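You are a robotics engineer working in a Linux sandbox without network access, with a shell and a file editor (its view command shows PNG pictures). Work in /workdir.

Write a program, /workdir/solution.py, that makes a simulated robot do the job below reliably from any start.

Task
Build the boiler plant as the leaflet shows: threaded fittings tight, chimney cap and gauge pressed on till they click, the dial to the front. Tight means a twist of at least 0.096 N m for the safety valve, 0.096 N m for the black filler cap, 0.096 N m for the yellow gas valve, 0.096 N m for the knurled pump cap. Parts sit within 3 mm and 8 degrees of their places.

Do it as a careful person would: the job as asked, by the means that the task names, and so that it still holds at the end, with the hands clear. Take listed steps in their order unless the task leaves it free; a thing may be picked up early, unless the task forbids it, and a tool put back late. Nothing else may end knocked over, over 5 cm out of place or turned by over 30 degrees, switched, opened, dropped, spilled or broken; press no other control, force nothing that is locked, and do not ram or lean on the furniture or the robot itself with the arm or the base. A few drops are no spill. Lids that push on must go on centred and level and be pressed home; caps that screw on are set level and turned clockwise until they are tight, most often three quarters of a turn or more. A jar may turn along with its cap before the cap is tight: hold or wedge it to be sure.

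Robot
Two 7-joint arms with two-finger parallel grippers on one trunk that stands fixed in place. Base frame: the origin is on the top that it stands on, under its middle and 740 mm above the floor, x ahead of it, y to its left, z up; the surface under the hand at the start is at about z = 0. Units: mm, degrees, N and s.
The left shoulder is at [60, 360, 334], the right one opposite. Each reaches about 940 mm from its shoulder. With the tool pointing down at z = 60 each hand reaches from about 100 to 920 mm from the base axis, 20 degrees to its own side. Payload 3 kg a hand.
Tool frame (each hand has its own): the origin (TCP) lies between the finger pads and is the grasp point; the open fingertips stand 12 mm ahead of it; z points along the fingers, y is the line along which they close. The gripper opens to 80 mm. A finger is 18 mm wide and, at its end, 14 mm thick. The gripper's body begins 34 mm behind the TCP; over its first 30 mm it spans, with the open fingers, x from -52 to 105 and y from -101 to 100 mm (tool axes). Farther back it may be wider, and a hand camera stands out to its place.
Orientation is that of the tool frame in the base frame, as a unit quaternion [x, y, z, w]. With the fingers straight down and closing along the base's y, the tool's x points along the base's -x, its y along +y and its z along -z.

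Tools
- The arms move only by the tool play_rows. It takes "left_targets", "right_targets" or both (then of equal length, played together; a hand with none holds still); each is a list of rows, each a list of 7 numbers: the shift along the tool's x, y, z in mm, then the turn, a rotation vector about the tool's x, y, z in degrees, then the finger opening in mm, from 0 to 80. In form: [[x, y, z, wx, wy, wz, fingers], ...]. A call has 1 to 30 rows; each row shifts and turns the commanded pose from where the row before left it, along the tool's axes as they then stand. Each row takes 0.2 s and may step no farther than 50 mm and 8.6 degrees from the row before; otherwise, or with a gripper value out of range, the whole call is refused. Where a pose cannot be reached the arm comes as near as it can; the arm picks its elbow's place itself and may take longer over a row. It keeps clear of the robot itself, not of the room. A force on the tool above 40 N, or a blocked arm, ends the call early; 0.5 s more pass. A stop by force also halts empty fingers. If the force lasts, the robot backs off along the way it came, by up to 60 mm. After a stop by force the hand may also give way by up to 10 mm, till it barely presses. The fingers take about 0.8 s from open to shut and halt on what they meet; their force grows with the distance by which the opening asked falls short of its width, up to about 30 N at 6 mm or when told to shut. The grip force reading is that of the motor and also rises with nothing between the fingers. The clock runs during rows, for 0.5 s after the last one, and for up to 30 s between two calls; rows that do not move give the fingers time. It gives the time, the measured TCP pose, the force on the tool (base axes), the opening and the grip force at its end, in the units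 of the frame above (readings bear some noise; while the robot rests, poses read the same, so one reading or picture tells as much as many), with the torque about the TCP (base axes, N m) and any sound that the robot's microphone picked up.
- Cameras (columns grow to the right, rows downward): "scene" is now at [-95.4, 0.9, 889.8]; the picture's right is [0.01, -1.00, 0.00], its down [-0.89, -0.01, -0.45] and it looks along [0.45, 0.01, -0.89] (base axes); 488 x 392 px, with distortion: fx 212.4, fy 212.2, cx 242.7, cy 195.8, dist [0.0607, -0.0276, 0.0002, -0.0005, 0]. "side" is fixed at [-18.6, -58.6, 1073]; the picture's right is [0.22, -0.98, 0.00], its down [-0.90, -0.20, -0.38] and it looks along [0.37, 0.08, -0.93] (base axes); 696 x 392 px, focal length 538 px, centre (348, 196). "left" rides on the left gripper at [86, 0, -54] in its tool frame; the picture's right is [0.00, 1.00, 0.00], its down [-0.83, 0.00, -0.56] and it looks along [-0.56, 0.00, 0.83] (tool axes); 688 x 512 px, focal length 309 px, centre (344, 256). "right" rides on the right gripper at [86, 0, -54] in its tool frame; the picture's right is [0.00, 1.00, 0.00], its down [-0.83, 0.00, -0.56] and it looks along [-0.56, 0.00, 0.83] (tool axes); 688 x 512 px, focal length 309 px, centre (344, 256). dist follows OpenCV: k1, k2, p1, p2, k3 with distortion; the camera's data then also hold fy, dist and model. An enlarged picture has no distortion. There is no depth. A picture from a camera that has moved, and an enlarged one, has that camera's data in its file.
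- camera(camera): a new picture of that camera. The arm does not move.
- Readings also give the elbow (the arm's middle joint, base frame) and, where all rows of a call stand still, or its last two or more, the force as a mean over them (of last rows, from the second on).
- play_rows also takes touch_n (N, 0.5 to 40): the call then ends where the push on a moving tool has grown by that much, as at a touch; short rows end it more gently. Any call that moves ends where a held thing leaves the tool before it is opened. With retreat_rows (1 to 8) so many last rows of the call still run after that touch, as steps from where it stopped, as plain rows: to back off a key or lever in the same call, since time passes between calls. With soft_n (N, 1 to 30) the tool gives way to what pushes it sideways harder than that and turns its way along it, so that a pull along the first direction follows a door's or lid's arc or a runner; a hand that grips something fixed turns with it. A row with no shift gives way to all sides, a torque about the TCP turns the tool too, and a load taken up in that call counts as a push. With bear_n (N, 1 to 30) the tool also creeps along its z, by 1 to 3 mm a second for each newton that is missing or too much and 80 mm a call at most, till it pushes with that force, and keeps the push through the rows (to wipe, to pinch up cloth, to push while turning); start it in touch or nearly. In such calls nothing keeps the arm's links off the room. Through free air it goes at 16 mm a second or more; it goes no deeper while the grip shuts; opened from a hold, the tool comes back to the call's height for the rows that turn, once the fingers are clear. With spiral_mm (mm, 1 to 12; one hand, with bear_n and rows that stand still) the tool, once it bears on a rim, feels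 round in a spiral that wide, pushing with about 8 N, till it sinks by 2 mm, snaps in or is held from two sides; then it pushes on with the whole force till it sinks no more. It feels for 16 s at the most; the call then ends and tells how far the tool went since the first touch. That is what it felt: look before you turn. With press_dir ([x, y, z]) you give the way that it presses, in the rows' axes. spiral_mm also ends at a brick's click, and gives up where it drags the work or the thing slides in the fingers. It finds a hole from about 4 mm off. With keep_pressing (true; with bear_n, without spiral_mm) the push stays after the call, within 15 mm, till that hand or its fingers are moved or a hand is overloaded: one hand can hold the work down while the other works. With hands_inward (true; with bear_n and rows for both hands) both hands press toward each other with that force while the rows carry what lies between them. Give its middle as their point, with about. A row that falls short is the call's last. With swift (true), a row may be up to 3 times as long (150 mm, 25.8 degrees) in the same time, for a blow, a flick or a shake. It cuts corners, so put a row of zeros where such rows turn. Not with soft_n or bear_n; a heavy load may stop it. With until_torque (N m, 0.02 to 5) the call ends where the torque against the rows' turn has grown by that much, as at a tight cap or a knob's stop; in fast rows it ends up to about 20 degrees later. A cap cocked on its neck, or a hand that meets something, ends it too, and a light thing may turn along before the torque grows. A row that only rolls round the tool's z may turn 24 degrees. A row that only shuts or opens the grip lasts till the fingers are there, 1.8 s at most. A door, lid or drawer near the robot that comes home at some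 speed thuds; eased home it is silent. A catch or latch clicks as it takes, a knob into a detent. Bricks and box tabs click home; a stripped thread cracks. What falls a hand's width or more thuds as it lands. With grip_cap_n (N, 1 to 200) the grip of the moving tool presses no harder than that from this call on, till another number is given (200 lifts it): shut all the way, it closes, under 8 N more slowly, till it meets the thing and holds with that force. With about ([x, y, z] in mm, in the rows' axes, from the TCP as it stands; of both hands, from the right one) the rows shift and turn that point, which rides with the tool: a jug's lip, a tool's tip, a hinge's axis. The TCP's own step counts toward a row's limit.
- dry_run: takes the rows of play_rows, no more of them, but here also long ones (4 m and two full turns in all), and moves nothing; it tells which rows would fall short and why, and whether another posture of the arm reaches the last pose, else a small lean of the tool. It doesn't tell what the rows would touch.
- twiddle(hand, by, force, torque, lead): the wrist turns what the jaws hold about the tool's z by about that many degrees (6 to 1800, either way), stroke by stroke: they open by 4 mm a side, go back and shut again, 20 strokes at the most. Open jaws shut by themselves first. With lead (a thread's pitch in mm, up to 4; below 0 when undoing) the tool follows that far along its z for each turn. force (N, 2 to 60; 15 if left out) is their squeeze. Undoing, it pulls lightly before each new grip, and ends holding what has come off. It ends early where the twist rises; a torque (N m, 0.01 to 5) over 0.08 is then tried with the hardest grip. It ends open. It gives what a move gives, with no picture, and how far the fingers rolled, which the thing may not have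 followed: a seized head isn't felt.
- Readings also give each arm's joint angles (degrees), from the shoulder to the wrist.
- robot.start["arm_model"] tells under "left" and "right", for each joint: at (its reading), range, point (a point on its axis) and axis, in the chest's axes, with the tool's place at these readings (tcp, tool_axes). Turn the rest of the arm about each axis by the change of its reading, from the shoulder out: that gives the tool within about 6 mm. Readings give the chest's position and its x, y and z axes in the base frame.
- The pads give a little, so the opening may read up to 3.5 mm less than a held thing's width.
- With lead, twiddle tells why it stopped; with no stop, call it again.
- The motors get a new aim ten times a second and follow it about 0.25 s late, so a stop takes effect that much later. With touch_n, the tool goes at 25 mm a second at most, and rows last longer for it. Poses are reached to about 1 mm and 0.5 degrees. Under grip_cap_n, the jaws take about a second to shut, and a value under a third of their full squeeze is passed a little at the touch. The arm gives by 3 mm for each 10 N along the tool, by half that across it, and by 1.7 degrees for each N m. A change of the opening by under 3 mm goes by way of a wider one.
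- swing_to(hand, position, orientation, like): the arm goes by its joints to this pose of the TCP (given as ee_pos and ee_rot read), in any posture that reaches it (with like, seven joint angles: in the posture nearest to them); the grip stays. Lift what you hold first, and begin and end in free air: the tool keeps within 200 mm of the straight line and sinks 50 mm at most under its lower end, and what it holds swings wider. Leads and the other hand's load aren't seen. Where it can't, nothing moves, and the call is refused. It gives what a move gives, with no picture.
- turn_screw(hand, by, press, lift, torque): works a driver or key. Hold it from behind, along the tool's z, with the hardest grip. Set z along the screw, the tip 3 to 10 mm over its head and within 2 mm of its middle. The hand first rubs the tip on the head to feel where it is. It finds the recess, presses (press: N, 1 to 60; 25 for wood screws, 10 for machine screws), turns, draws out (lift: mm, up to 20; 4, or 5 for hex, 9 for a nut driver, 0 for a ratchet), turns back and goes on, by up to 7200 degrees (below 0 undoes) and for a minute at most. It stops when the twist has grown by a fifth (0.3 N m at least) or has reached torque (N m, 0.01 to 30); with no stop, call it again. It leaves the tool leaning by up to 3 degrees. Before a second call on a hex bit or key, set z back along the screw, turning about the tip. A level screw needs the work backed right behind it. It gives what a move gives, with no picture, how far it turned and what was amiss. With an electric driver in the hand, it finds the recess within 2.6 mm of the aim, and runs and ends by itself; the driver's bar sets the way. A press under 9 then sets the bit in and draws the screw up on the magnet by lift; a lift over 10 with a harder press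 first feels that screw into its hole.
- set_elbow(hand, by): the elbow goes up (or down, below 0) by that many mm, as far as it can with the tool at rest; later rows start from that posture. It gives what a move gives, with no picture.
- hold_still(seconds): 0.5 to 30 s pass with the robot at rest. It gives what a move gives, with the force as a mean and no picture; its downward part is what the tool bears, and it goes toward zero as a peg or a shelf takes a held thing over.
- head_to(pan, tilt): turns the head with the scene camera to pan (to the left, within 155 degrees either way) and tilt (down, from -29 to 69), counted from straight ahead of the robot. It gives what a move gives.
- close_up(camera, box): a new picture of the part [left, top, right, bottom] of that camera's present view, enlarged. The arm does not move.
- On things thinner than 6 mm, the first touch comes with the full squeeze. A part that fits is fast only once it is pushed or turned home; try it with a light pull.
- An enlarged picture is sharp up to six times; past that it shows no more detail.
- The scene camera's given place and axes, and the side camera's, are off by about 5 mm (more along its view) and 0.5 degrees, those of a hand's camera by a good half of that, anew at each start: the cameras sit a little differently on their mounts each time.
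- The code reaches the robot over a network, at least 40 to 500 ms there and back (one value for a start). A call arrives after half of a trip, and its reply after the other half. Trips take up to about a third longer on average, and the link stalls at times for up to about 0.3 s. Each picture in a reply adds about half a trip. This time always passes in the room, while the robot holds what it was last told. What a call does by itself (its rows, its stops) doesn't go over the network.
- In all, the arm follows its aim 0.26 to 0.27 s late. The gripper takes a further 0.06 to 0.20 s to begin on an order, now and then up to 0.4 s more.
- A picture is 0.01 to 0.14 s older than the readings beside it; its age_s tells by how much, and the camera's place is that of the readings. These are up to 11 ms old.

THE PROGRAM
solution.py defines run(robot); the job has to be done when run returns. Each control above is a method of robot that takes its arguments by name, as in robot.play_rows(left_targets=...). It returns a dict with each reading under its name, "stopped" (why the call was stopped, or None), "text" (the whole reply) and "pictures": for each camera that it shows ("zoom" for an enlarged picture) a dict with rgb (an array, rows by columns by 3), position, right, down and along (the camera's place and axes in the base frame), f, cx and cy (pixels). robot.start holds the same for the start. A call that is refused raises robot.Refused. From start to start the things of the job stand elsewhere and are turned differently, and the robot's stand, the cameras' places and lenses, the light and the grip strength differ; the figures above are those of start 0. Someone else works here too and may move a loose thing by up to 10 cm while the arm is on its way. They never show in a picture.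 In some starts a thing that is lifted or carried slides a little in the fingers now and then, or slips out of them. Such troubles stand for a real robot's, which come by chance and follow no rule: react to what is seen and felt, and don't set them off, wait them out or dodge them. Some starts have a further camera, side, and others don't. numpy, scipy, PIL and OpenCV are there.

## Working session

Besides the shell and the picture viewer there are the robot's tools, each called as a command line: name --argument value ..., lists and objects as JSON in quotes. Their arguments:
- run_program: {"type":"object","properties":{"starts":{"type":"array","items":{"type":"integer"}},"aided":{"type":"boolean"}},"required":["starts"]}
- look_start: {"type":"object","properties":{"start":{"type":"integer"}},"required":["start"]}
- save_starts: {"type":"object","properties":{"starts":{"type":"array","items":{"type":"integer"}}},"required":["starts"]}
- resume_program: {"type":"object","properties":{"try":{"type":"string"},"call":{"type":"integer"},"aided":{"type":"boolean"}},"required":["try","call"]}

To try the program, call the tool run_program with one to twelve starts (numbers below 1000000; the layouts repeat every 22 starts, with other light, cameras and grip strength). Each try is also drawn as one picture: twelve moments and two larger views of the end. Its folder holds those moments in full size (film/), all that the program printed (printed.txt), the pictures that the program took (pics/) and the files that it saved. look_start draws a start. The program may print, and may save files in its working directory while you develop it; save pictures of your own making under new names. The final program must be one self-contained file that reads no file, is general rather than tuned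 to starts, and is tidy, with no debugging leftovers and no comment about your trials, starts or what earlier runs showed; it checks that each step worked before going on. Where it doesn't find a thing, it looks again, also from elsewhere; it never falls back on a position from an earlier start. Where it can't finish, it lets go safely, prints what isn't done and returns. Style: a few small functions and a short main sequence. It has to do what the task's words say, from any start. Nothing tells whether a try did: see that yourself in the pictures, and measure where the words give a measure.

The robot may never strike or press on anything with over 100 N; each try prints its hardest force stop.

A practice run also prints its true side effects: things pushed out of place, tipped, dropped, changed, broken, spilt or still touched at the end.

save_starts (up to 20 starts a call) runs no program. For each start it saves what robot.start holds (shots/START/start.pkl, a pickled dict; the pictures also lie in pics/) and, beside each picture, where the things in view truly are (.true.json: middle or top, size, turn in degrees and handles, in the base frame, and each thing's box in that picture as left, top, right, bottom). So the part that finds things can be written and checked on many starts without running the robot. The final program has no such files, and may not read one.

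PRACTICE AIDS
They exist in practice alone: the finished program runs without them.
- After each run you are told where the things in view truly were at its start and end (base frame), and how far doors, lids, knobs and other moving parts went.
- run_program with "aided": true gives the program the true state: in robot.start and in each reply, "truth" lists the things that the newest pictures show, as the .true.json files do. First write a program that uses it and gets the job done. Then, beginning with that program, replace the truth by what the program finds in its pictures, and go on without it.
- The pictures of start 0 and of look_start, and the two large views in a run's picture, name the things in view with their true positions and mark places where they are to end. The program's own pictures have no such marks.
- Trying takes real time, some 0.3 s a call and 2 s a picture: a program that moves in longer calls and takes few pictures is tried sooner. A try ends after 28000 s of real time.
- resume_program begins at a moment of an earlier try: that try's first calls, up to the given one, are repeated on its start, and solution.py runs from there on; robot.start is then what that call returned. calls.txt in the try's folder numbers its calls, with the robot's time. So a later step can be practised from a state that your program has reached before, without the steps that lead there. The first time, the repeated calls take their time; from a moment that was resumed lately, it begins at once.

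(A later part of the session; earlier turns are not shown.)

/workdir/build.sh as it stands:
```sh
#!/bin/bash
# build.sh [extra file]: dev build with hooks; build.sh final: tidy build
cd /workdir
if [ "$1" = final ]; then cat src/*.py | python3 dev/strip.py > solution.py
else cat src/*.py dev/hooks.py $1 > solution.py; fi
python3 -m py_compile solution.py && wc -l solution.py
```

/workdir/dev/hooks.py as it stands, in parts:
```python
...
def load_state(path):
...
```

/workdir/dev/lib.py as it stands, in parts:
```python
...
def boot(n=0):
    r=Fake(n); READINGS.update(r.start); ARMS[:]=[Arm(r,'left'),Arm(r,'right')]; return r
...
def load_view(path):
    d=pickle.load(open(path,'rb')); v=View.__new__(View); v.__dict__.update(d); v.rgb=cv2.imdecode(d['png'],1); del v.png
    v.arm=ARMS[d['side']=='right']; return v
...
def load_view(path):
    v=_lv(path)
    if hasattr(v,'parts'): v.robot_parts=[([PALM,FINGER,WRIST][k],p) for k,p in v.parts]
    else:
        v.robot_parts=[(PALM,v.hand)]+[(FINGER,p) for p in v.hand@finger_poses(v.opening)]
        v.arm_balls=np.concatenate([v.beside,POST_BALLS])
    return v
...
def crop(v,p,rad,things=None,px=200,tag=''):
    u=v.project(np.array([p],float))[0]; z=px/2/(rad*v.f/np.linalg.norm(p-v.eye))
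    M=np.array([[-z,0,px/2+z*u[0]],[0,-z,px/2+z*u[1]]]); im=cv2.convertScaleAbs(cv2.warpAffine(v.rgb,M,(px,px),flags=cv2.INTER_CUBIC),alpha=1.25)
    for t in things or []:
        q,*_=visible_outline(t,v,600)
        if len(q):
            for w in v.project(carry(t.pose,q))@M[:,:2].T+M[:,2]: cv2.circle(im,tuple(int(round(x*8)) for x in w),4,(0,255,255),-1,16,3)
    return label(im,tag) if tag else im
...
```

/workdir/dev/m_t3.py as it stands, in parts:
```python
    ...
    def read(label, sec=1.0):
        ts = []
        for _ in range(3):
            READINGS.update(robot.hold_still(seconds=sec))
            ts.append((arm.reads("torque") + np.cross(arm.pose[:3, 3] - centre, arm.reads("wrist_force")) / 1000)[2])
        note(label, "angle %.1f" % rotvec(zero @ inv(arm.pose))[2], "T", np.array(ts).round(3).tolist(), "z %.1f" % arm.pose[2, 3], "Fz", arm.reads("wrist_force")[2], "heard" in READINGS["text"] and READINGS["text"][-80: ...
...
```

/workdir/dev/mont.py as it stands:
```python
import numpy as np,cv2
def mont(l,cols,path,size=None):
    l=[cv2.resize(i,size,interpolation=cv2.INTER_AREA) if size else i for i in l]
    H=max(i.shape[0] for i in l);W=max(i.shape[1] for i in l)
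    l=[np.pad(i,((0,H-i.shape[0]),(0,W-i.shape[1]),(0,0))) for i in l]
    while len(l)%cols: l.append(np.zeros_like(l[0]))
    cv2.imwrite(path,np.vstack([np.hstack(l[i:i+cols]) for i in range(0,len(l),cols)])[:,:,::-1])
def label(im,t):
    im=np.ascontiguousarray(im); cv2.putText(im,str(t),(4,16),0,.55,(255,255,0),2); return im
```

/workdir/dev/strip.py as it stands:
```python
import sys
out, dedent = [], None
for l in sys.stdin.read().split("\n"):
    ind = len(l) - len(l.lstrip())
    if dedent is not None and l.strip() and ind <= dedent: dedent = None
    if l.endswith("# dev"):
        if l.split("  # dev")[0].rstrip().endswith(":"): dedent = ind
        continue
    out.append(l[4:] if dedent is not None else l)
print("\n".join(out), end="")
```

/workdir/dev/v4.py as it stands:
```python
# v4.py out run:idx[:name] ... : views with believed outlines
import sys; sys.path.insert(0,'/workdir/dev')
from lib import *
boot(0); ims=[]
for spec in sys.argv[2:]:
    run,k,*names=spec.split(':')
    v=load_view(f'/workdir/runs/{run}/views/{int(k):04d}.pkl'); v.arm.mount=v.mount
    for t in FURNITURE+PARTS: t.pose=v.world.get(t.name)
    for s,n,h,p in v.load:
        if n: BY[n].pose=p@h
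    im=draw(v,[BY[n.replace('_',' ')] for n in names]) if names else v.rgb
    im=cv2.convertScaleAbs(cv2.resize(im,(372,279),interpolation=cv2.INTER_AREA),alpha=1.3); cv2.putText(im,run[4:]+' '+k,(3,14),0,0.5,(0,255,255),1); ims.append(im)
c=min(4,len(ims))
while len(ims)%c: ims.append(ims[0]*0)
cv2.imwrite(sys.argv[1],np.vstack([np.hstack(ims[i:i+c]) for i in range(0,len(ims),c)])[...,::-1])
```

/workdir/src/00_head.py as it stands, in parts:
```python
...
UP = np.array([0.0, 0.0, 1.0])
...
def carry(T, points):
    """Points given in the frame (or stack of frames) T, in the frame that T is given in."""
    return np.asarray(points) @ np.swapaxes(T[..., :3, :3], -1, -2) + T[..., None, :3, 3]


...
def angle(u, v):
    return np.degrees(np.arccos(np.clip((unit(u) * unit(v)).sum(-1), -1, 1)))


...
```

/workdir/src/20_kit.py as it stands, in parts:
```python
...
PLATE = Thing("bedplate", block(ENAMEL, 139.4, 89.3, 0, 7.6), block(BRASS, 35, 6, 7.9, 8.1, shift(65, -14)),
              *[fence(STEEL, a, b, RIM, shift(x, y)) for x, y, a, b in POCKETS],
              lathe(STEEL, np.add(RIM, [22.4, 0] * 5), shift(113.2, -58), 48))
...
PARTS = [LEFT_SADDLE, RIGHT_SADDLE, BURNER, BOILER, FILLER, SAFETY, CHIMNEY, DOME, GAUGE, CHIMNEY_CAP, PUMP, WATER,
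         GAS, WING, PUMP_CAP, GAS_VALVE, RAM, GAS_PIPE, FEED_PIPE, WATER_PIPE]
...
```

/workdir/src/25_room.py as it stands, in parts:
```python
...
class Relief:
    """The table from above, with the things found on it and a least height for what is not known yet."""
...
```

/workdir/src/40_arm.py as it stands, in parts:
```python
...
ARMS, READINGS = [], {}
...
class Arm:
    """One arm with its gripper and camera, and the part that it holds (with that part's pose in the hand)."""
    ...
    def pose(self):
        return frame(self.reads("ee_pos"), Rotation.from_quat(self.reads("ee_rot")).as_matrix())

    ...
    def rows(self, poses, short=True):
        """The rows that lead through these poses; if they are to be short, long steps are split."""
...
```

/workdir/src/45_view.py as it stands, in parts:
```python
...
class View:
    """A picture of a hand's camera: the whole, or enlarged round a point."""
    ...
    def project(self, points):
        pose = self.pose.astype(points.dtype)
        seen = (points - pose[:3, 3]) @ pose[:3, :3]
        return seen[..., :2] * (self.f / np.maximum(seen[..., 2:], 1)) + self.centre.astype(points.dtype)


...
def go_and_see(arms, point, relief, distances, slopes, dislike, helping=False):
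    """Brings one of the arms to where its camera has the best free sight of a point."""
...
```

```bash
cd /workdir; export OMP_NUM_THREADS=1 OPENBLAS_NUM_THREADS=1; python3 dev/v4.py tmp/a.png $(for k in 53 54 56 57 71 72 74 75; do echo 028_start26:$k; done); cat src/50_edges.py; sed -n 1,400p src/55_colours.py
```

```text
# ---------------------------------------------------------------- fitting outlines to the pictures' edges

def in_sight(view, points, things):
    """Which points show in a picture, with neither these things nor the robot in front of them."""
    uv, eye = view.project(points), view.eye
    shown = (uv > 3).all(1) & (uv < np.array(view.rgb.shape[1::-1]) - 4).all(1)
    rays, bodies = unit(points - eye), view.robot_parts + [(thing.shape, thing.pose) for thing in things]
    for shape, pose in bodies:
        toward = carry(pose, [shape.middle])[0] - eye
        near = shown & (np.linalg.norm(np.cross(rays, toward), axis=1) < shape.radius)
        if near.any():
            back = inv(pose)
            shown[near] = ~hidden(carry(back, points[near]), carry(back, [eye])[0], shape.quads)
    toward = view.arm_balls[:, :3] - eye
    along = np.clip(rays @ toward.T, 0, np.linalg.norm(points - eye, axis=1)[:, None])
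    return shown & (np.linalg.norm(rays[:, None] * along[..., None] - toward, axis=2) > view.arm_balls[:, 3]).all(1)


def visible_outline(thing, view, most=400):
    """Points of a thing's outline that show in a picture, the directions across them (own axes), and weights."""
    points, across, contour = thing.shape.outline(carry(inv(thing.pose), [view.eye])[0])
    uv = view.project(carry(thing.pose, points))
    keep = np.nonzero((uv > 3).all(1) & (uv < view.rgb.shape[1::-1]).all(1))[0]
    every = len(keep) // most + 1
    keep = keep[::every]
    keep = keep[in_sight(view, carry(thing.pose, points[keep]), standing())]
    return points[keep], across[keep], np.where(contour[keep], 0.1, 0.06), every


def edge_peaks(view, points, across, reach):
    """For each outline point, the offsets (mm) and strengths of the picture's four best edges along it."""
    pixel = np.linalg.norm(points.mean(0) - view.eye) / view.f
    step = max(0.8 * pixel, reach / 20)
    count = max(np.ceil(reach / step), 2)
    t = np.arange(-count - 3, count + 4) * step
    sideways = np.cross(across, unit(points - view.eye)) * max(1.5 * pixel, 0.3)
    grid = (points[:, None] + sideways[:, None] * np.c_[[-1, 0, 1]])[:, :, None] + across[:, None, None] * t[:, None]
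    uv = view.project(grid.reshape(len(points), -1, 3).astype("f4"))
    tone = cv2.remap(view.rgb, uv, None, cv2.INTER_LINEAR, borderMode=cv2.BORDER_REPLICATE).astype("f4")
    tone = (tone / (tone.mean(1, keepdims=True) + 25)).reshape(len(points), 3, len(t), 3)
    tone = (tone[:, :, :-2] + 2 * tone[:, :, 1:-1] + tone[:, :, 2:]) / 4
    line = tone.mean(1)
    slope = np.linalg.norm(line[:, 2:] - line[:, :-2], axis=2)
    skew = np.linalg.norm(tone[:, 2, 2:-2] - tone[:, 0, 2:-2], axis=2) * step / np.linalg.norm(sideways[0])
    left, mid, right = slope[:, :-2], slope[:, 1:-1], slope[:, 2:]
    clear = np.maximum(mid - 1.2 * skew - 0.02, 0)
    strength = clear / (clear + 0.12) * (mid > left) * (mid >= right)
    offset = t[3:-3] + step * np.clip(0.5 * (right - left) / (2 * mid - left - right + 1e-6), -0.5, 0.5)
    best = np.argsort(-strength, axis=1)[:, :4]
    return np.take_along_axis(offset, best, 1), np.take_along_axis(strength, best, 1), np.full(len(points), pixel)


def settle_edges(rates, offsets, strengths, pixels, weights, stiffness, slack, reach):
    """The parameter step that moves the outline points onto edges, trusting ever nearer ones."""
    step = np.zeros(rates.shape[1])
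    for width in np.geomspace(reach / 2, reach / 6, 8):
        width = np.hypot(width, 0.5 * pixels)[:, None]
        like = strengths * np.exp(-0.5 * ((offsets - (rates @ step)[:, None]) / width) ** 2)
        share = like / (like.sum(1, keepdims=True) + 0.25) * weights[:, None] / width ** 2
        normal = rates.T @ (rates * share.sum(1)[:, None]) + stiffness
        step = np.linalg.solve(normal, rates.T @ (share * offsets).sum(1) + stiffness @ slack)
    return step, like.max(1)


def play(across, up, tilt, yaw, axes=HERE):
    """The stiffness of a pose that is trusted to so many mm and degrees along and about these axes."""
    both = np.kron(np.eye(2), axes[:3, :3])
    return both @ np.diag(1 / np.r_[np.broadcast_to(across, 2), up, np.broadcast_to(tilt, 2), yaw] ** 2) @ both.T


FLAT, LOOSE, FIXED = play(20, 0.02, 0.01, 10), play(8, 4, 10, 15), play(0.2, 0.2, 0.1, 0.1)


def fit_outlines(stiffness, views, reaches, mounts=None, most=400):
    """Moves things, each as freely as its stiffness allows, till their outlines lie on the pictures' edges.

    Each picture may shift a little, and the cameras' mounts move too if their stiffness is given.
    Returns for each thing how well its outline is borne out (0 to 1) and how many of its points showed.
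    """
    things = list(stiffness)
    blocks = [stiffness[t] for t in things] + [FIXED * 1e6 if mounts is None else mounts] * 2 + [np.eye(3) / 0.3 ** 2] * len(views)
    moved, first = np.zeros(sum(map(len, blocks))), np.cumsum([0] + [len(b) for b in blocks])
    for view in views:
        view.offset = np.zeros(3)
    for number, reach in enumerate(reaches):
        if number < 2:
            outlines = [(i, j, *visible_outline(thing, view, most)) for i, thing in enumerate(things)
                        for j, view in enumerate(views)]
        rows, middles = [], [thing.middle for thing in things]
        for i, j, points, across, weights, every in (o for o in outlines if len(o[2]) > 3):
            view, pose = views[j], things[i].pose
            points, across = carry(pose, points), across @ pose[:3, :3].T
            rates, lens = np.zeros((len(points), len(moved)), "f4"), view.pose[:3, :3]
            mount, own = first[len(things) + ARMS.index(view.arm)], first[len(things) + 2 + j]
            rates[:, first[i]:first[i] + 6] = np.c_[across, np.radians(np.cross(points - middles[i], across))]
            rates[:, mount:mount + 6] = -np.c_[across @ lens, np.radians(np.cross(points - view.eye, across)) @ lens]
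            rates[:, own:own + 3] = -across
            rows.append((rates, *edge_peaks(view, points, across, reach), weights, np.tile([i, every], (len(points), 1))))
        if not rows:
            return dict.fromkeys(things, (0, 0))
        *data, owner = map(np.concatenate, zip(*rows))
        step, like = settle_edges(*data, block_diag(*blocks), -moved, reach)
        moved += step
        steps = np.split(step, first[1:-1])
        for thing, middle, part in zip(things, middles, steps):
            thing.pose = nudge(thing.pose, part, middle)
        for arm, part in zip(ARMS, steps[len(things):]):
            arm.mount = arm.mount @ frame(part[:3]) @ spin(part[3:])
        for view, part in zip(views, steps[len(things) + 2:]):
            view.offset = view.offset + part
    borne, length = (np.bincount(owner[:, 0], w * owner[:, 1], len(things)) for w in (like, 1))
    return dict(zip(things, zip(borne / (length + 5), length)))


# ---------------------------------------------------------------- finding things by their colours

# Each material as a mixture. A term holds its share, then the means and the spreads of
# log(red / green), log(blue / green) and log(green), in hundredths, with the table's green made TABLE_GREEN.
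TABLE_GREEN = np.array([80, 96, 82])
PALETTE = {
    GREEN: [(95, -17, -14, 469, 4, 4, 17), (5, -17, -14, 430, 5, 5, 30), (30, 62, 6, 410, 4, 3, 13)],
    ENAMEL: [(5, -25, -14, 388, 9, 9, 28), (61, -35, -14, 440, 6, 4, 15), (34, -19, -5, 454, 5, 5, 19)],
    WOOD: [(3, 19, -21, 400, 7, 5, 28), (10, 21, -18, 449, 4, 5, 27), (87, 19, -17, 482, 4, 4, 17)],
    BRASS: [(55, 22, -67, 423, 14, 15, 23), (8, -2, -40, 423, 7, 10, 27), (28, 18, -48, 478, 6, 12, 34),
            (9, 8, -25, 540, 4, 13, 15)],
    COPPER: [(5, 59, -65, 362, 7, 14, 25), (34, 48, -50, 403, 7, 9, 20), (33, 36, -36, 419, 10, 8, 20),
             (23, 33, -28, 467, 6, 6, 30), (5, 20, -15, 535, 8, 8, 15)],
    LAGGING: [(78, 42, -26, 402, 6, 8, 29), (22, 30, -8, 444, 6, 8, 17)],
    BLACK: [(29, 10, -6, 354, 7, 7, 18), (30, -8, -7, 345, 7, 7, 30), (10, 19, -13, 355, 6, 8, 30),
            (31, 2, 9, 413, 4, 5, 30)],
    STEEL: [(25, 0, 6, 457, 5, 6, 28), (25, 1, 6, 521, 4, 6, 25), (25, -14, -10, 415, 7, 5, 25),
            (25, 22, -16, 425, 6, 5, 25)],
    RED: [(65, 87, -9, 351, 13, 7, 28), (25, 67, 3, 425, 12, 5, 23), (10, 40, 5, 460, 12, 6, 25)],
    BLUE: [(46, -22, 28, 391, 15, 11, 34), (31, -35, 49, 428, 7, 6, 20), (22, -20, 41, 460, 5, 5, 18)],
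    YELLOW: [(15, 23, -75, 430, 9, 23, 17), (55, 24, -87, 481, 4, 13, 22), (30, 18, -55, 502, 5, 11, 16)],
    WHITE: [(30, 0, -2, 480, 7, 6, 20), (70, 4, 0, 516, 4, 5, 16)],
    PAPER: [(100, 3, 2, 500, 6, 6, 30)],
}
HUE_LOW, HUE_STEP, HUE_COUNT = np.array([-60, -120, 260]), np.array([4, 4, 14]), np.array([45, 48, 22])
ON_TABLE, ON_PLATE, ON_BOARD, ON_ANY, COVERED = range(5)
SIDES = spin([(0, 0, 0), (180, 0, 0), (0, 90, 0), (90, 0, 0), (0, -90, 0), (-90, 0, 0)])


def gain_table():
    """For each material, background and colour: from 1 where the colour speaks for the material to -1 against."""
    hues = HUE_LOW + (np.indices(HUE_COUNT).reshape(3, -1).T + 0.5) * HUE_STEP
    like = np.array([sum(t[0] * np.exp(-0.5 * (((hues - t[1:4]) / t[4:]) ** 2).sum(1)) / np.prod(t[4:])
                         for t in PALETTE[m]) for m in range(len(PALETTE))])
    ground = np.stack([*like[:3], like[:3].max(0)])
    gains = np.zeros((len(like), 5, len(hues)), "f4")
    for m, own in enumerate(like):
        rival = 0.3 * np.delete(like, [GREEN, ENAMEL, WOOD, PAPER, m], 0).max(0)
        blame = 0 if m in (ENAMEL, WOOD, PAPER) else 0.5
        gains[m, :4] = (own - ground - blame * rival) / (own + ground + rival + 1e-4)
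    gains[STEEL] = gains[STEEL].clip(-0.15)
    return gains.reshape(len(like), -1)


GAINS = gain_table()


def bench_grid(spacing, low=BENCH[0], high=BENCH[1], z=0):
    x, y = np.meshgrid(*(np.arange(a, b, spacing) for a, b in zip(low, high)), indexing="ij")
    return np.stack([x, y, np.full(x.shape, z)], -1).astype("f4")


def pixels(view, points):
    """Each point's pixel, by its number; what falls outside goes to the picture's rim."""
    u, v = np.moveaxis(view.project(points) + np.float32(0.5), -1, 0)
    high, wide = view.rgb.shape[:2]
    return v.clip(0, high - 1).astype(np.int32) * wide + u.clip(0, wide - 1).astype(np.int32)


def balance_colours(views):
    """Sets each camera's colour gains so that the table has its usual green."""
    for arm in ARMS:
        rgb = np.concatenate([v.rgb.reshape(-1, 3)[pixels(v, bench_grid(15))] for v in views if v.arm is arm]).reshape(-1, 3)
        red, green, blue = rgb.T.astype(float)
        arm.gains = TABLE_GREEN / np.median(rgb[(green > 1.02 * red) & (green > 1.05 * blue) & (green < 1.4 * red)], axis=0)


def find_bench(views):
    """Draws in the far and the side edges of the region searched to those of the green table."""
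    grid = bench_grid(5)
    colours = np.array([view.colours[pixels(view, grid)] for view in views])
    seen = colours < HUE_COUNT.prod()
    green = (GAINS[GREEN, colours + seen * ON_BOARD * HUE_COUNT.prod()] > 0.95).sum(0) > 0.5 * seen.sum(0)
    for axis in (0, 1):
        on = np.moveaxis(grid, axis, 0)[green.mean(1 - axis) > 0.12, 0, axis]
        BENCH[:, axis] = on[0], on[-1] - 5


def cover(view, bodies, balls=()):
    """Takes the pixels that these bodies and balls fill out of a picture's colours."""
    mask = np.zeros(view.rgb.shape[:2], np.uint8)
    for shape, pose in bodies:
        quads = shape.quads[(shape.materials != WOOD) & (shape.materials != ENAMEL)]
        for quad in view.project(carry(pose, quads)).clip(-2e4, 2e4).round().astype(np.int32):
            cv2.fillConvexPoly(mask, quad, 1)
    for ball in balls:
        rim = ball[:3] + ball[3] * SIGHTS
        if carry(inv(view.pose), rim)[:, 2].min() > 10:
            cv2.fillConvexPoly(mask, cv2.convexHull(view.project(rim).clip(-2e4, 2e4).astype(np.int32)), 1)
    size = 2 * int(1.2 + view.f / 350) + 1
    view.colours[cv2.dilate(mask, np.ones((size, size), np.uint8)).ravel() > 0] = COVERED * HUE_COUNT.prod()


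def read_colours(view, known):
    """Notes each pixel's colour and background, leaving out the robot, the known things and the room beyond."""
    tone = np.log(np.minimum(view.rgb * view.arm.gains.astype("f4"), 255) + 12) * 100
    hue = np.stack([tone[..., 0] - tone[..., 1], tone[..., 2] - tone[..., 1], tone[..., 1]])
    bins = [((h - low) / step).astype(np.int32) for h, low, step in zip(hue, HUE_LOW.tolist(), HUE_STEP.tolist())]
    corner = BENCH[0] - [120, 0]
    plan = np.full((BENCH[1] - corner)[::-1], ON_TABLE, np.uint8)
    for margin in (7, -7):
        for thing, ground in ((BOARD, ON_BOARD), (RACK, ON_BOARD), (PLATE, ON_PLATE)):
            if thing in known:
                box = (thing.shape.corners.max(0) + margin) * [(1, 1, 0), (-1, 1, 0), (-1, -1, 0), (1, -1, 0)]
                cv2.fillConvexPoly(plan, (carry(thing.pose, box)[:, :2] - corner).astype(np.int32),
                                   ON_ANY if margin > 0 else ground)
    lens = np.array([[view.f, 0, view.centre[0]], [0, view.f, view.centre[1]], [0, 0, 1]])
    ground = cv2.warpPerspective(plan, lens @ (inv(view.pose) @ shift(*corner, 6))[:3, [0, 1, 3]], view.rgb.shape[1::-1],
                                 flags=cv2.INTER_NEAREST, borderValue=COVERED)
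    ground[[0, -1]] = ground[:, [0, -1]] = COVERED
    view.colours = (ground.astype(np.int32) * HUE_COUNT.prod() + np.ravel_multi_index(bins, HUE_COUNT, "clip")).astype(np.int32).ravel()
    cover(view, view.robot_parts + [(thing.shape, thing.pose) for thing in known], view.arm_balls)


def best_views(point, views, count=7):
    """The pictures that show the surroundings of a point best."""
    around = (point + 15 * spread(12)).astype("f4")
    worth = [np.mean(v.colours[pixels(v, around)] < COVERED * HUE_COUNT.prod()) ** 2 * v.f / np.linalg.norm(point - v.eye)
             for v in views]
    return [views[k] for k in np.argsort(worth)[::-1][:count] if worth[k] > 0.2 * max(worth)]


def explained(thing, poses, views, every=1):
    """How much of a picture (square mm, on average) each pose of a thing accounts for by its colours."""
    points, materials, shown = thing.shape.dabs
    points, materials, shown = points[::every], materials[::every], shown[:, ::every]
    moved, back, total = carry(poses.astype("f4"), points), inv(poses), np.zeros(len(poses))
    for view in views:
        sight = np.argmax((carry(back, [view.eye])[:, 0] - thing.shape.middle) @ SIGHTS.T, axis=1)
        total += (GAINS[materials, view.colours[pixels(view, moved)]] * shown[sight]).sum(1)
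    return total * every / max(len(views), 1)


def improve(thing, poses, views, spreads, rounds=9):
    """Each of these poses moved, by trial, to where the thing accounts for more; and for how much it does."""
    chance, weights = np.random.default_rng(0), np.log(11 / np.arange(1, 11))
    for size in np.geomspace(1, 0.15, rounds):
        steps = chance.normal(size=(len(poses), 25, 6)) * spreads * size
        steps, middles = np.concatenate([steps, -steps], 1), carry(poses, [thing.shape.middle])
        tried = nudge(poses.repeat(50, 0), steps.reshape(-1, 6), middles[:, 0].repeat(50, 0))
        best = np.argsort(-explained(thing, tried, views, 2).reshape(-1, 50), axis=1)[:, :10, None]
        poses = nudge(poses, weights @ np.take_along_axis(steps, best, 1) / weights.sum(), middles[:, 0])
    return poses, explained(thing, poses, views)


def likely_spots(part, views, low, high, count):
    """The spots between two corners where the pictures agree best on a part's main colours."""
    gain = (0.5 * GAINS[part.shape.shares > 0.2].max(0) + GAINS[part.shape.shares.argmax()].clip(-0.25)).clip(-0.4)
    spacing = 3 + part.shape.radius / 15
    grid = np.stack([bench_grid(spacing, np.maximum(low, BENCH[0] + 25), np.minimum(high, BENCH[1] - 30), z)
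                     for z in np.linspace(6, 1.8 * part.shape.middle[2] + 6, 4)])
    colours = np.array([view.colours[pixels(view, grid)] for view in views])
    votes = gain[colours].sum(0) / ((colours < COVERED * HUE_COUNT.prod()).sum(0) + 0.15 * len(views))
    blur = np.sqrt(part.shape.area) / 5 / spacing
    votes, spots = np.max([cv2.GaussianBlur(layer, (0, 0), blur) for layer in votes], axis=0), []
    votes -= cv2.GaussianBlur(votes, (0, 0), 6 * blur).clip(0)
    along, behind, _ = np.moveaxis(carry(inv(LEAFLET.pose), grid[1]), 2, 0)
    votes[(post_room(grid[1][:, :, None]) < 0) | (abs(along) < 220) & (behind > -70)] = -1
    for _ in range(count):
        spots.append(grid[1].reshape(-1, 3)[votes.argmax()])
        votes[np.linalg.norm(grid[1] - spots[-1], axis=2) < 10 + 0.6 * part.shape.radius] = -1
    return spots


def same_pose(thing, A, B):
    """How far (mm) the thing's corners lie from one pose to the other, allowing for its symmetry."""
    points = thing.shape.corners[::len(thing.shape.corners) // 40 + 1]
    return np.linalg.norm(carry(A @ thing.twins, points) - carry(B, points), axis=2).max(1).min()


def distinct(thing, poses, amounts, count):
    """The best few of these poses that differ from each other and account for nearly as much as the best."""
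    kept = []
    for k in np.argsort(-amounts)[:6 * count]:
        if len(kept) < count and amounts[k] >= amounts.max() - 0.4 * abs(amounts.max()) and all(
                same_pose(thing, poses[k], pose) > 0.5 * thing.shape.radius for pose in kept):
            kept.append(poses[k])
    return np.array(kept)


def resting_poses(part, spot, views, reach, count):
    """The best few ways in which a part may stand or lie near a spot, improved by trial, and their amounts."""
    steps = frame(list(itertools.product((-reach, 0, reach), (-reach, 0, reach), (0, 9))))
    poses = []
    for k, side in enumerate(SIDES[:{1: 6, 2: 4}.get(len(part.twins), 3)] @ frame(-part.shape.heart)):
        headings = turn("z", range(0, 360 // len(part.twins) if k < 2 else 360, 15))
        poses.append(shift(*spot[:2], -carry(side, part.shape.corners)[:, 2].min()) @ headings @ side)
    poses = steps @ np.concatenate(poses)[:, None]
    amounts = explained(part, poses.reshape(-1, 4, 4), views[:5], 4).reshape(len(poses), -1)
    starts = distinct(part, poses[np.arange(len(poses)), amounts.argmax(1)], amounts.max(1), count)
    return improve(part, starts, views, np.repeat([2 + part.shape.radius / 15, 4 + part.shape.radius / 5], 3))


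def best_guess(part, views, low, high, effort):
    """The pose between two corners in which a part accounts for most, that amount, and the pictures used."""
    found = []
    for spot in likely_spots(part, views, low, high, 4 * effort):
        near = best_views(spot, views)
        poses, amounts = resting_poses(part, spot, near, 2 + effort * part.shape.radius / 10, 1 + effort)
        found += [(poses[k], amounts[k], near) for k in np.argsort(-amounts)[:effort]]
    worth = np.array([amount * min(len(near) / 4, 1) for _, amount, near in found]) / part.shape.area
    close = np.nonzero(worth > worth.max() - 0.3 * effort)[0]
    for k in close if len(close) > 1 else []:
        part.pose = found[k][0]
        worth[k] += 1.5 * effort * fit_outlines({part: LOOSE}, found[k][2], (4, 2), most=160)[part][0]
    part.pose = None
    note("  guess", part.name, *["%s %.2f %.2f |" % (carry(f[0], [part.shape.middle])[0].round(), f[1] / part.shape.area, w) for f, w in zip(found, worth)])  # dev
    return found[worth.argmax()]


def choose(thing, poses, views, reaches=(4, 2.5, 1.5), stiffness=LOOSE):
    """Gives a thing the pose, grown from one of these, that edges and colours bear out best; returns how well."""
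    top = thing.shape.corners[thing.shape.corners[:, 2] > thing.shape.corners[:, 2].max() - 0.5]
    stands_on_head = np.ptp(top[:, :2], axis=0).min() > 0.5 * top[0, 2]
    results = []
    for thing.pose in poses:
        edges, length = fit_outlines({thing: stiffness}, views, reaches, most=160)[thing]
        colours = explained(thing, thing.pose[None], views)[0] / thing.shape.area
        odd = np.interp(thing.pose[2, 2], [-0.8, -0.4, 0.6, 0.9], [0.03 if stands_on_head else 0.2, 0.02, 0.02, 0])
        results.append((edges, length, colours, odd, thing.pose))
    usual = np.mean([result[1] for result in results]) + 1
    edges, _, colours, _, thing.pose = max(results, key=lambda r: (r[0] - 0.15) * r[1] / usual + 0.5 * r[2] - r[3])
    note("  choose", thing.name, thing.middle, "tilt %.0f" % angle(thing.pose[:3, 2], UP), " | ".join("%.2f %.2f %.2f t%.0f" % (r[0], r[1] / usual, r[2], angle(r[4][:3, 2], UP)) for r in results))  # dev
    return edges, colours


def flat_pose(thing, views, away_from=None):
    """The pose, flat on the table, in which a big thing accounts for most in all the pictures."""
    spots = bench_grid(55, BENCH[0] + 90, BENCH[1] - 60).reshape(-1, 3)
    if away_from is not None:
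        spots = spots[np.linalg.norm(spots - away_from, axis=1) > 260]
    poses = (frame(spots)[:, None] @ turn("z", range(0, 360, 20))).reshape(-1, 4, 4)
    poses = poses[np.argsort(-explained(thing, poses, views, 8))[:8]]
    poses, amounts = improve(thing, poses, views, [25, 25, 0, 0, 0, 10], 12)
    return poses[amounts.argmax()]


def find_plate(views):
    for view in views:
        read_colours(view, [BOARD, RACK])
    return choose(PLATE, flat_pose(PLATE, views) @ turn("z", [0, 180]), views, (10, 5, 2.5), FLAT)


def find_furniture(views):
    """Finds the boards, the leaflet and the bedplate, and by them how the cameras sit on their mounts."""
    balance_colours(views)
    for view in views:
        read_colours(view, [])
    find_bench(views)
    for view in views:
        read_colours(view, [])
    LEAFLET.pose, BOARD.pose = flat_pose(LEAFLET, views), flat_pose(BOARD, views)
    RACK.pose = flat_pose(BOARD, views, BOARD.middle)
    fit_outlines(dict.fromkeys([BOARD, RACK], FLAT), views, [30, 16, 8, 4], play(3, 3, 0.3, 0.3), 200)
    results, boards = [], [BOARD.pose, RACK.pose]
    for k, flip in itertools.product((0, 1), (0, 180)):
        BOARD.pose, RACK.pose = boards[1 - k], boards[k] @ turn("z", flip)
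        results.append((fit_outlines({RACK: FLAT}, views, [5, 3])[RACK][0], BOARD.pose, RACK.pose))
    note("racks", [round(r[0], 2) for r in results], "bench", BENCH.ravel())  # dev
    _, BOARD.pose, RACK.pose = max(results, key=lambda result: result[0])
    find_plate(views)
    return fit_outlines(dict.fromkeys(FURNITURE, FLAT), views, [25, 12, 6, 3])


def settle_on(part, pose, views):
    """Tries all the ways in which a part may rest where this pose has it; tells whether the best is borne out."""
    poses, amounts = resting_poses(part, carry(pose, [part.shape.heart])[0], views, 2, 10)
    edges, colours = choose(part, [pose, *distinct(part, poses, amounts, 7)], views)
    part.trust = edges, colours  # dev
    return edges > 0.26 and colours > 0.04 and edges + colours > 0.42


def find_parts(parts, views, low=BENCH[0], high=BENCH[1]):
    """Finds parts in the pictures; tells whether all are sure. What accounts for most takes its pixels first."""
    sure = []
    for part in parts:
        part.pose = None
    for view in views:
        read_colours(view, standing())
    for effort in (1, 2, 3):
        guesses = {part: (None, 1.3 * part.shape.area, []) for part in parts if part.pose is None}
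        while guesses:
            part = max(guesses, key=lambda each: guesses[each][1])
            pose, amount, near = guesses.pop(part)
            if pose is None or explained(part, pose[None], near)[0] < amount - 0.1 * abs(amount):
                guesses[part] = best_guess(part, views, low, high, effort)
                continue
            sure += [part] * int(settle_on(part, pose, near))
            if part in sure or effort == 3:
                for view in views:
                    cover(view, [(part.shape, part.pose)])
            else:
                part.pose = None
    return len(sure) == len(parts)
```

View /workdir/tmp/a.png

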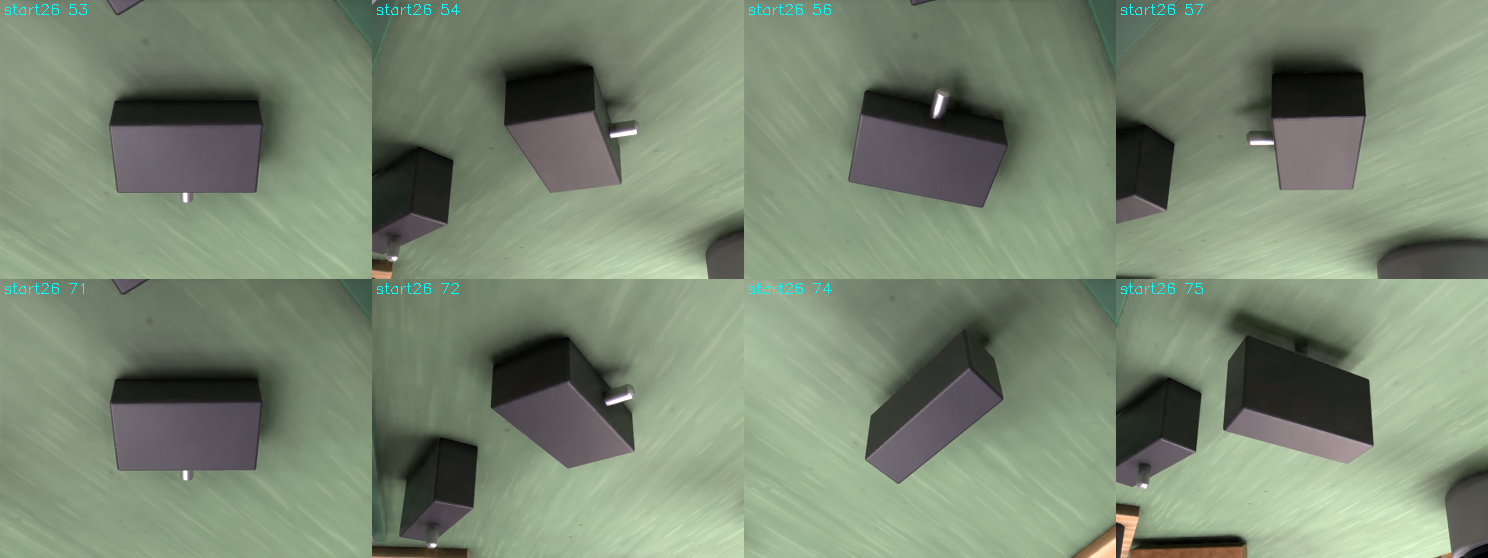

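```bash
cd /workdir; cat > dev/m_marks.py <<'E'


def run(robot):
    READINGS.update(robot.start)
    ARMS[:] = [Arm(robot, "left"), Arm(robot, "right")]
    n = int(_os.getcwd().split("start")[-1])
    load_state(f"/workdir/data/state{n}.pkl")
    want = PLATE.pose[:3, :3] @ np.array([0.15, -1, 0.6] if n == 11 else [0.1, -0.3, 1])
    arm = go_and_see([ARMS[1]], PLATE.middle + 55 * UP, Relief(), [230], [32, 70], lambda s, e: angle(s, want) / 5)
    View(arm)
E
./build.sh dev/m_marks.py
```

```text
2067 solution.py
```

run_program --starts '[11,14]'

```text
start 11: the program ran to its end; ended at 7 s after 5 calls; force stops 0; side effects: none; picture: runs/029_start11/film.png
truly, at the start (base frame, mm): boiler bedplate middle [380.0, 0.0, 7.0], turned -90.0 degrees; ceramic burner middle [218.0, 445.0, 26.0], turned 57.0 degrees; boiler saddle middle [157.0, 259.0, 23.0], turned 17.0 degrees; boiler saddle middle [169.0, 181.0, 23.0], turned -130.0 degrees; copper boiler middle [479.0, 322.0, 47.0], turned -78.0 degrees; steam dome middle [459.0, -438.0, 15.0], turned -158.0 degrees; black chimney middle [270.0, 191.0, 40.0], turned -78.0 degrees; red gas tank middle [219.0, 86.0, 31.0], turned 7.0 degrees; blue water tank middle [321.0, 379.0, 34.0], turned 137.0 degrees; hand pump middle [405.0, 352.0, 34.0], turned -78.0 degrees; wing valve middle [186.0, -90.0, 10.0], turned 163.0 degrees; pump ram middle [435.0, -61.0, 32.0], turned -115.0 degrees; yellow gas pipe middle [268.0, -176.0, 21.0], turned -150.0 degrees; white feed pipe middle [154.0, -163.0, 21.0], turned 149.0 degrees; blue water pipe middle [191.0, -363.0, 21.0], turned -56.0 degrees; safety valve middle [299.0, -318.0, 32.0], turned -102.0 degrees
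truly, at the end (base frame, mm): boiler bedplate middle [380.0, 0.0, 7.0], turned -90.0 degrees; ceramic burner middle [218.0, 445.0, 26.0], turned 57.0 degrees; boiler saddle middle [157.0, 259.0, 23.0], turned 17.0 degrees; boiler saddle middle [169.0, 181.0, 23.0], turned -130.0 degrees; copper boiler middle [479.0, 322.0, 47.0], turned -78.0 degrees; steam dome middle [459.0, -438.0, 15.0], turned -158.0 degrees; black chimney middle [270.0, 191.0, 40.0], turned -78.0 degrees; red gas tank middle [219.0, 86.0, 31.0], turned 7.0 degrees; blue water tank middle [321.0, 379.0, 34.0], turned 137.0 degrees; hand pump middle [405.0, 352.0, 34.0], turned -78.0 degrees; wing valve middle [186.0, -90.0, 10.0], turned 163.0 degrees; pump ram middle [435.0, -61.0, 32.0], turned -115.0 degrees; yellow gas pipe middle [268.0, -176.0, 21.0], turned -150.0 degrees; white feed pipe middle [154.0, -163.0, 21.0], turned 149.0 degrees; blue water pipe middle [191.0, -363.0, 21.0], turned -56.0 degrees; safety valve middle [299.0, -318.0, 32.0], turned -102.0 degrees

start 14: the program ran to its end; ended at 7 s after 5 calls; force stops 0; side effects: none; picture: runs/029_start14/film.png
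truly, at the start (base frame, mm): boiler bedplate middle [380.0, 50.0, 7.0], turned -90.0 degrees; ceramic burner middle [328.0, 381.0, 34.0], turned -78.0 degrees; boiler saddle middle [232.0, 103.0, 23.0], turned -89.0 degrees; boiler saddle middle [172.0, 194.0, 23.0], turned 159.0 degrees; copper boiler middle [479.0, 372.0, 47.0], turned -78.0 degrees; steam dome middle [262.0, -44.0, 15.0], turned 143.0 degrees; black chimney middle [270.0, 241.0, 40.0], turned -78.0 degrees; red gas tank middle [208.0, 443.0, 41.0], turned 85.0 degrees; blue water tank middle [237.0, 313.0, 34.0], turned 11.0 degrees; hand pump middle [405.0, 402.0, 34.0], turned -78.0 degrees; wing valve middle [437.0, -242.0, 20.0], turned -99.0 degrees; pump ram middle [166.0, -159.0, 24.0], turned -4.0 degrees; yellow gas pipe middle [491.0, -56.0, 21.0], turned 131.0 degrees; white feed pipe middle [360.0, 85.0, 29.0], turned -156.0 degrees; blue water pipe middle [440.0, -397.0, 21.0], turned 123.0 degrees; safety valve middle [518.0, -335.0, 32.0], turned -65.0 degrees
truly, at the end (base frame, mm): boiler bedplate middle [380.0, 50.0, 7.0], turned -90.0 degrees; ceramic burner middle [328.0, 381.0, 34.0], turned -78.0 degrees; boiler saddle middle [232.0, 103.0, 23.0], turned -89.0 degrees; boiler saddle middle [172.0, 194.0, 23.0], turned 159.0 degrees; copper boiler middle [479.0, 372.0, 47.0], turned -78.0 degrees; steam dome middle [262.0, -44.0, 15.0], turned 143.0 degrees; black chimney middle [270.0, 241.0, 40.0], turned -78.0 degrees; red gas tank middle [208.0, 443.0, 41.0], turned 85.0 degrees; blue water tank middle [237.0, 313.0, 34.0], turned 11.0 degrees; hand pump middle [405.0, 402.0, 34.0], turned -78.0 degrees; wing valve middle [437.0, -242.0, 20.0], turned -99.0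 degrees; pump ram middle [166.0, -159.0, 24.0], turned -4.0 degrees; yellow gas pipe middle [491.0, -56.0, 21.0], turned 131.0 degrees; white feed pipe middle [360.0, 85.0, 29.0], turned -156.0 degrees; blue water pipe middle [440.0, -397.0, 21.0], turned 123.0 degrees; safety valve middle [518.0, -335.0, 32.0], turned -65.0 degrees
```

```bash
cd /workdir; export OMP_NUM_THREADS=1 OPENBLAS_NUM_THREADS=1; cat > dev/marks.py <<'E'
exec(open('/workdir/dev/lib.py').read())
boot(0); ims=[]
for n in (11,14):
    f=cv2.imread(f'runs/029_start{n}/film.png')[...,::-1]; load_state(f'data/state{n}.pkl')
    v=load_view(f'runs/029_start{n}/views/0000.pkl')
    im=cv2.resize(f[600:1000,691:1229],(688*2,512*2),interpolation=cv2.INTER_CUBIC)
    for p in PARTS:
        p.pose=p.place
    for p in PARTS:
        lo,hi=p.shape.corners.min(0),p.shape.corners.max(0)
        c=np.array(list(itertools.product(*zip(lo,hi))))
        for u in (v.project(carry(p.pose,c))+.5)*2: cv2.circle(im,tuple(int(x) for x in u),3,(0,255,255),-1)
    ims.append(im[130:900,300:1080])
cv2.imwrite('tmp/a.png',np.hstack(ims)[...,::-1])
E
python3 dev/marks.py
```

```text
(no output)
```

View /workdir/tmp/a.png

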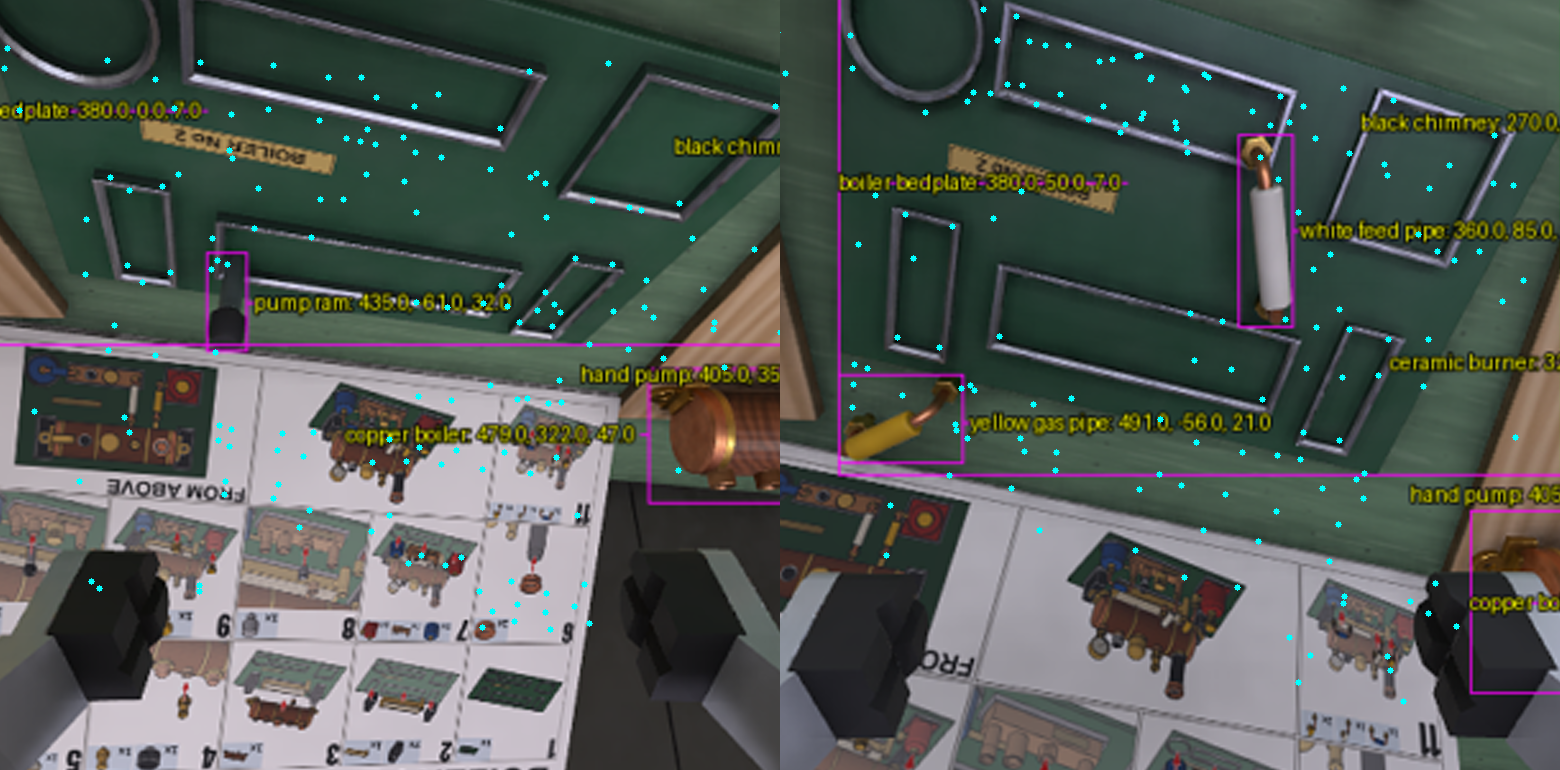

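```bash
cd /workdir; export OMP_NUM_THREADS=1 OPENBLAS_NUM_THREADS=1; cat > dev/ends.py <<'E'
# ends.py out run... : the last four whole pictures of each run, cropped round the plant and turned upright
exec(open('/workdir/dev/lib.py').read())
boot(0); rows=[]; px=int(sys.argv[2])
for run in sys.argv[3:]:
    vs=[]
    for p in sorted(glob.glob(f'runs/{run}/views/*.pkl'))[::-1]:
        v=load_view(p)
        if v.f<320: vs.append(v)
        if len(vs)==4: break
    c=carry(vs[0].world['bedplate'],[(0,0,60)])[0]
    rows.append(np.hstack([crop(v,c,165,px=px,tag=run) for v in vs]))
cv2.imwrite(sys.argv[1],np.vstack(rows)[...,::-1])
E
python3 dev/ends.py tmp/a.png 390 028_start22; python3 - <<'E'
import cv2,numpy as np
a=cv2.imread('tmp/a.png'); l=cv2.imread('tmp/leaf.png'); print(l.shape)
l=cv2.resize(l,(1560,int(l.shape[0]*1560/l.shape[1])))
cv2.imwrite('tmp/a.png',np.vstack([a,l]))
E
```

```text
(1536, 2064, 3)
```

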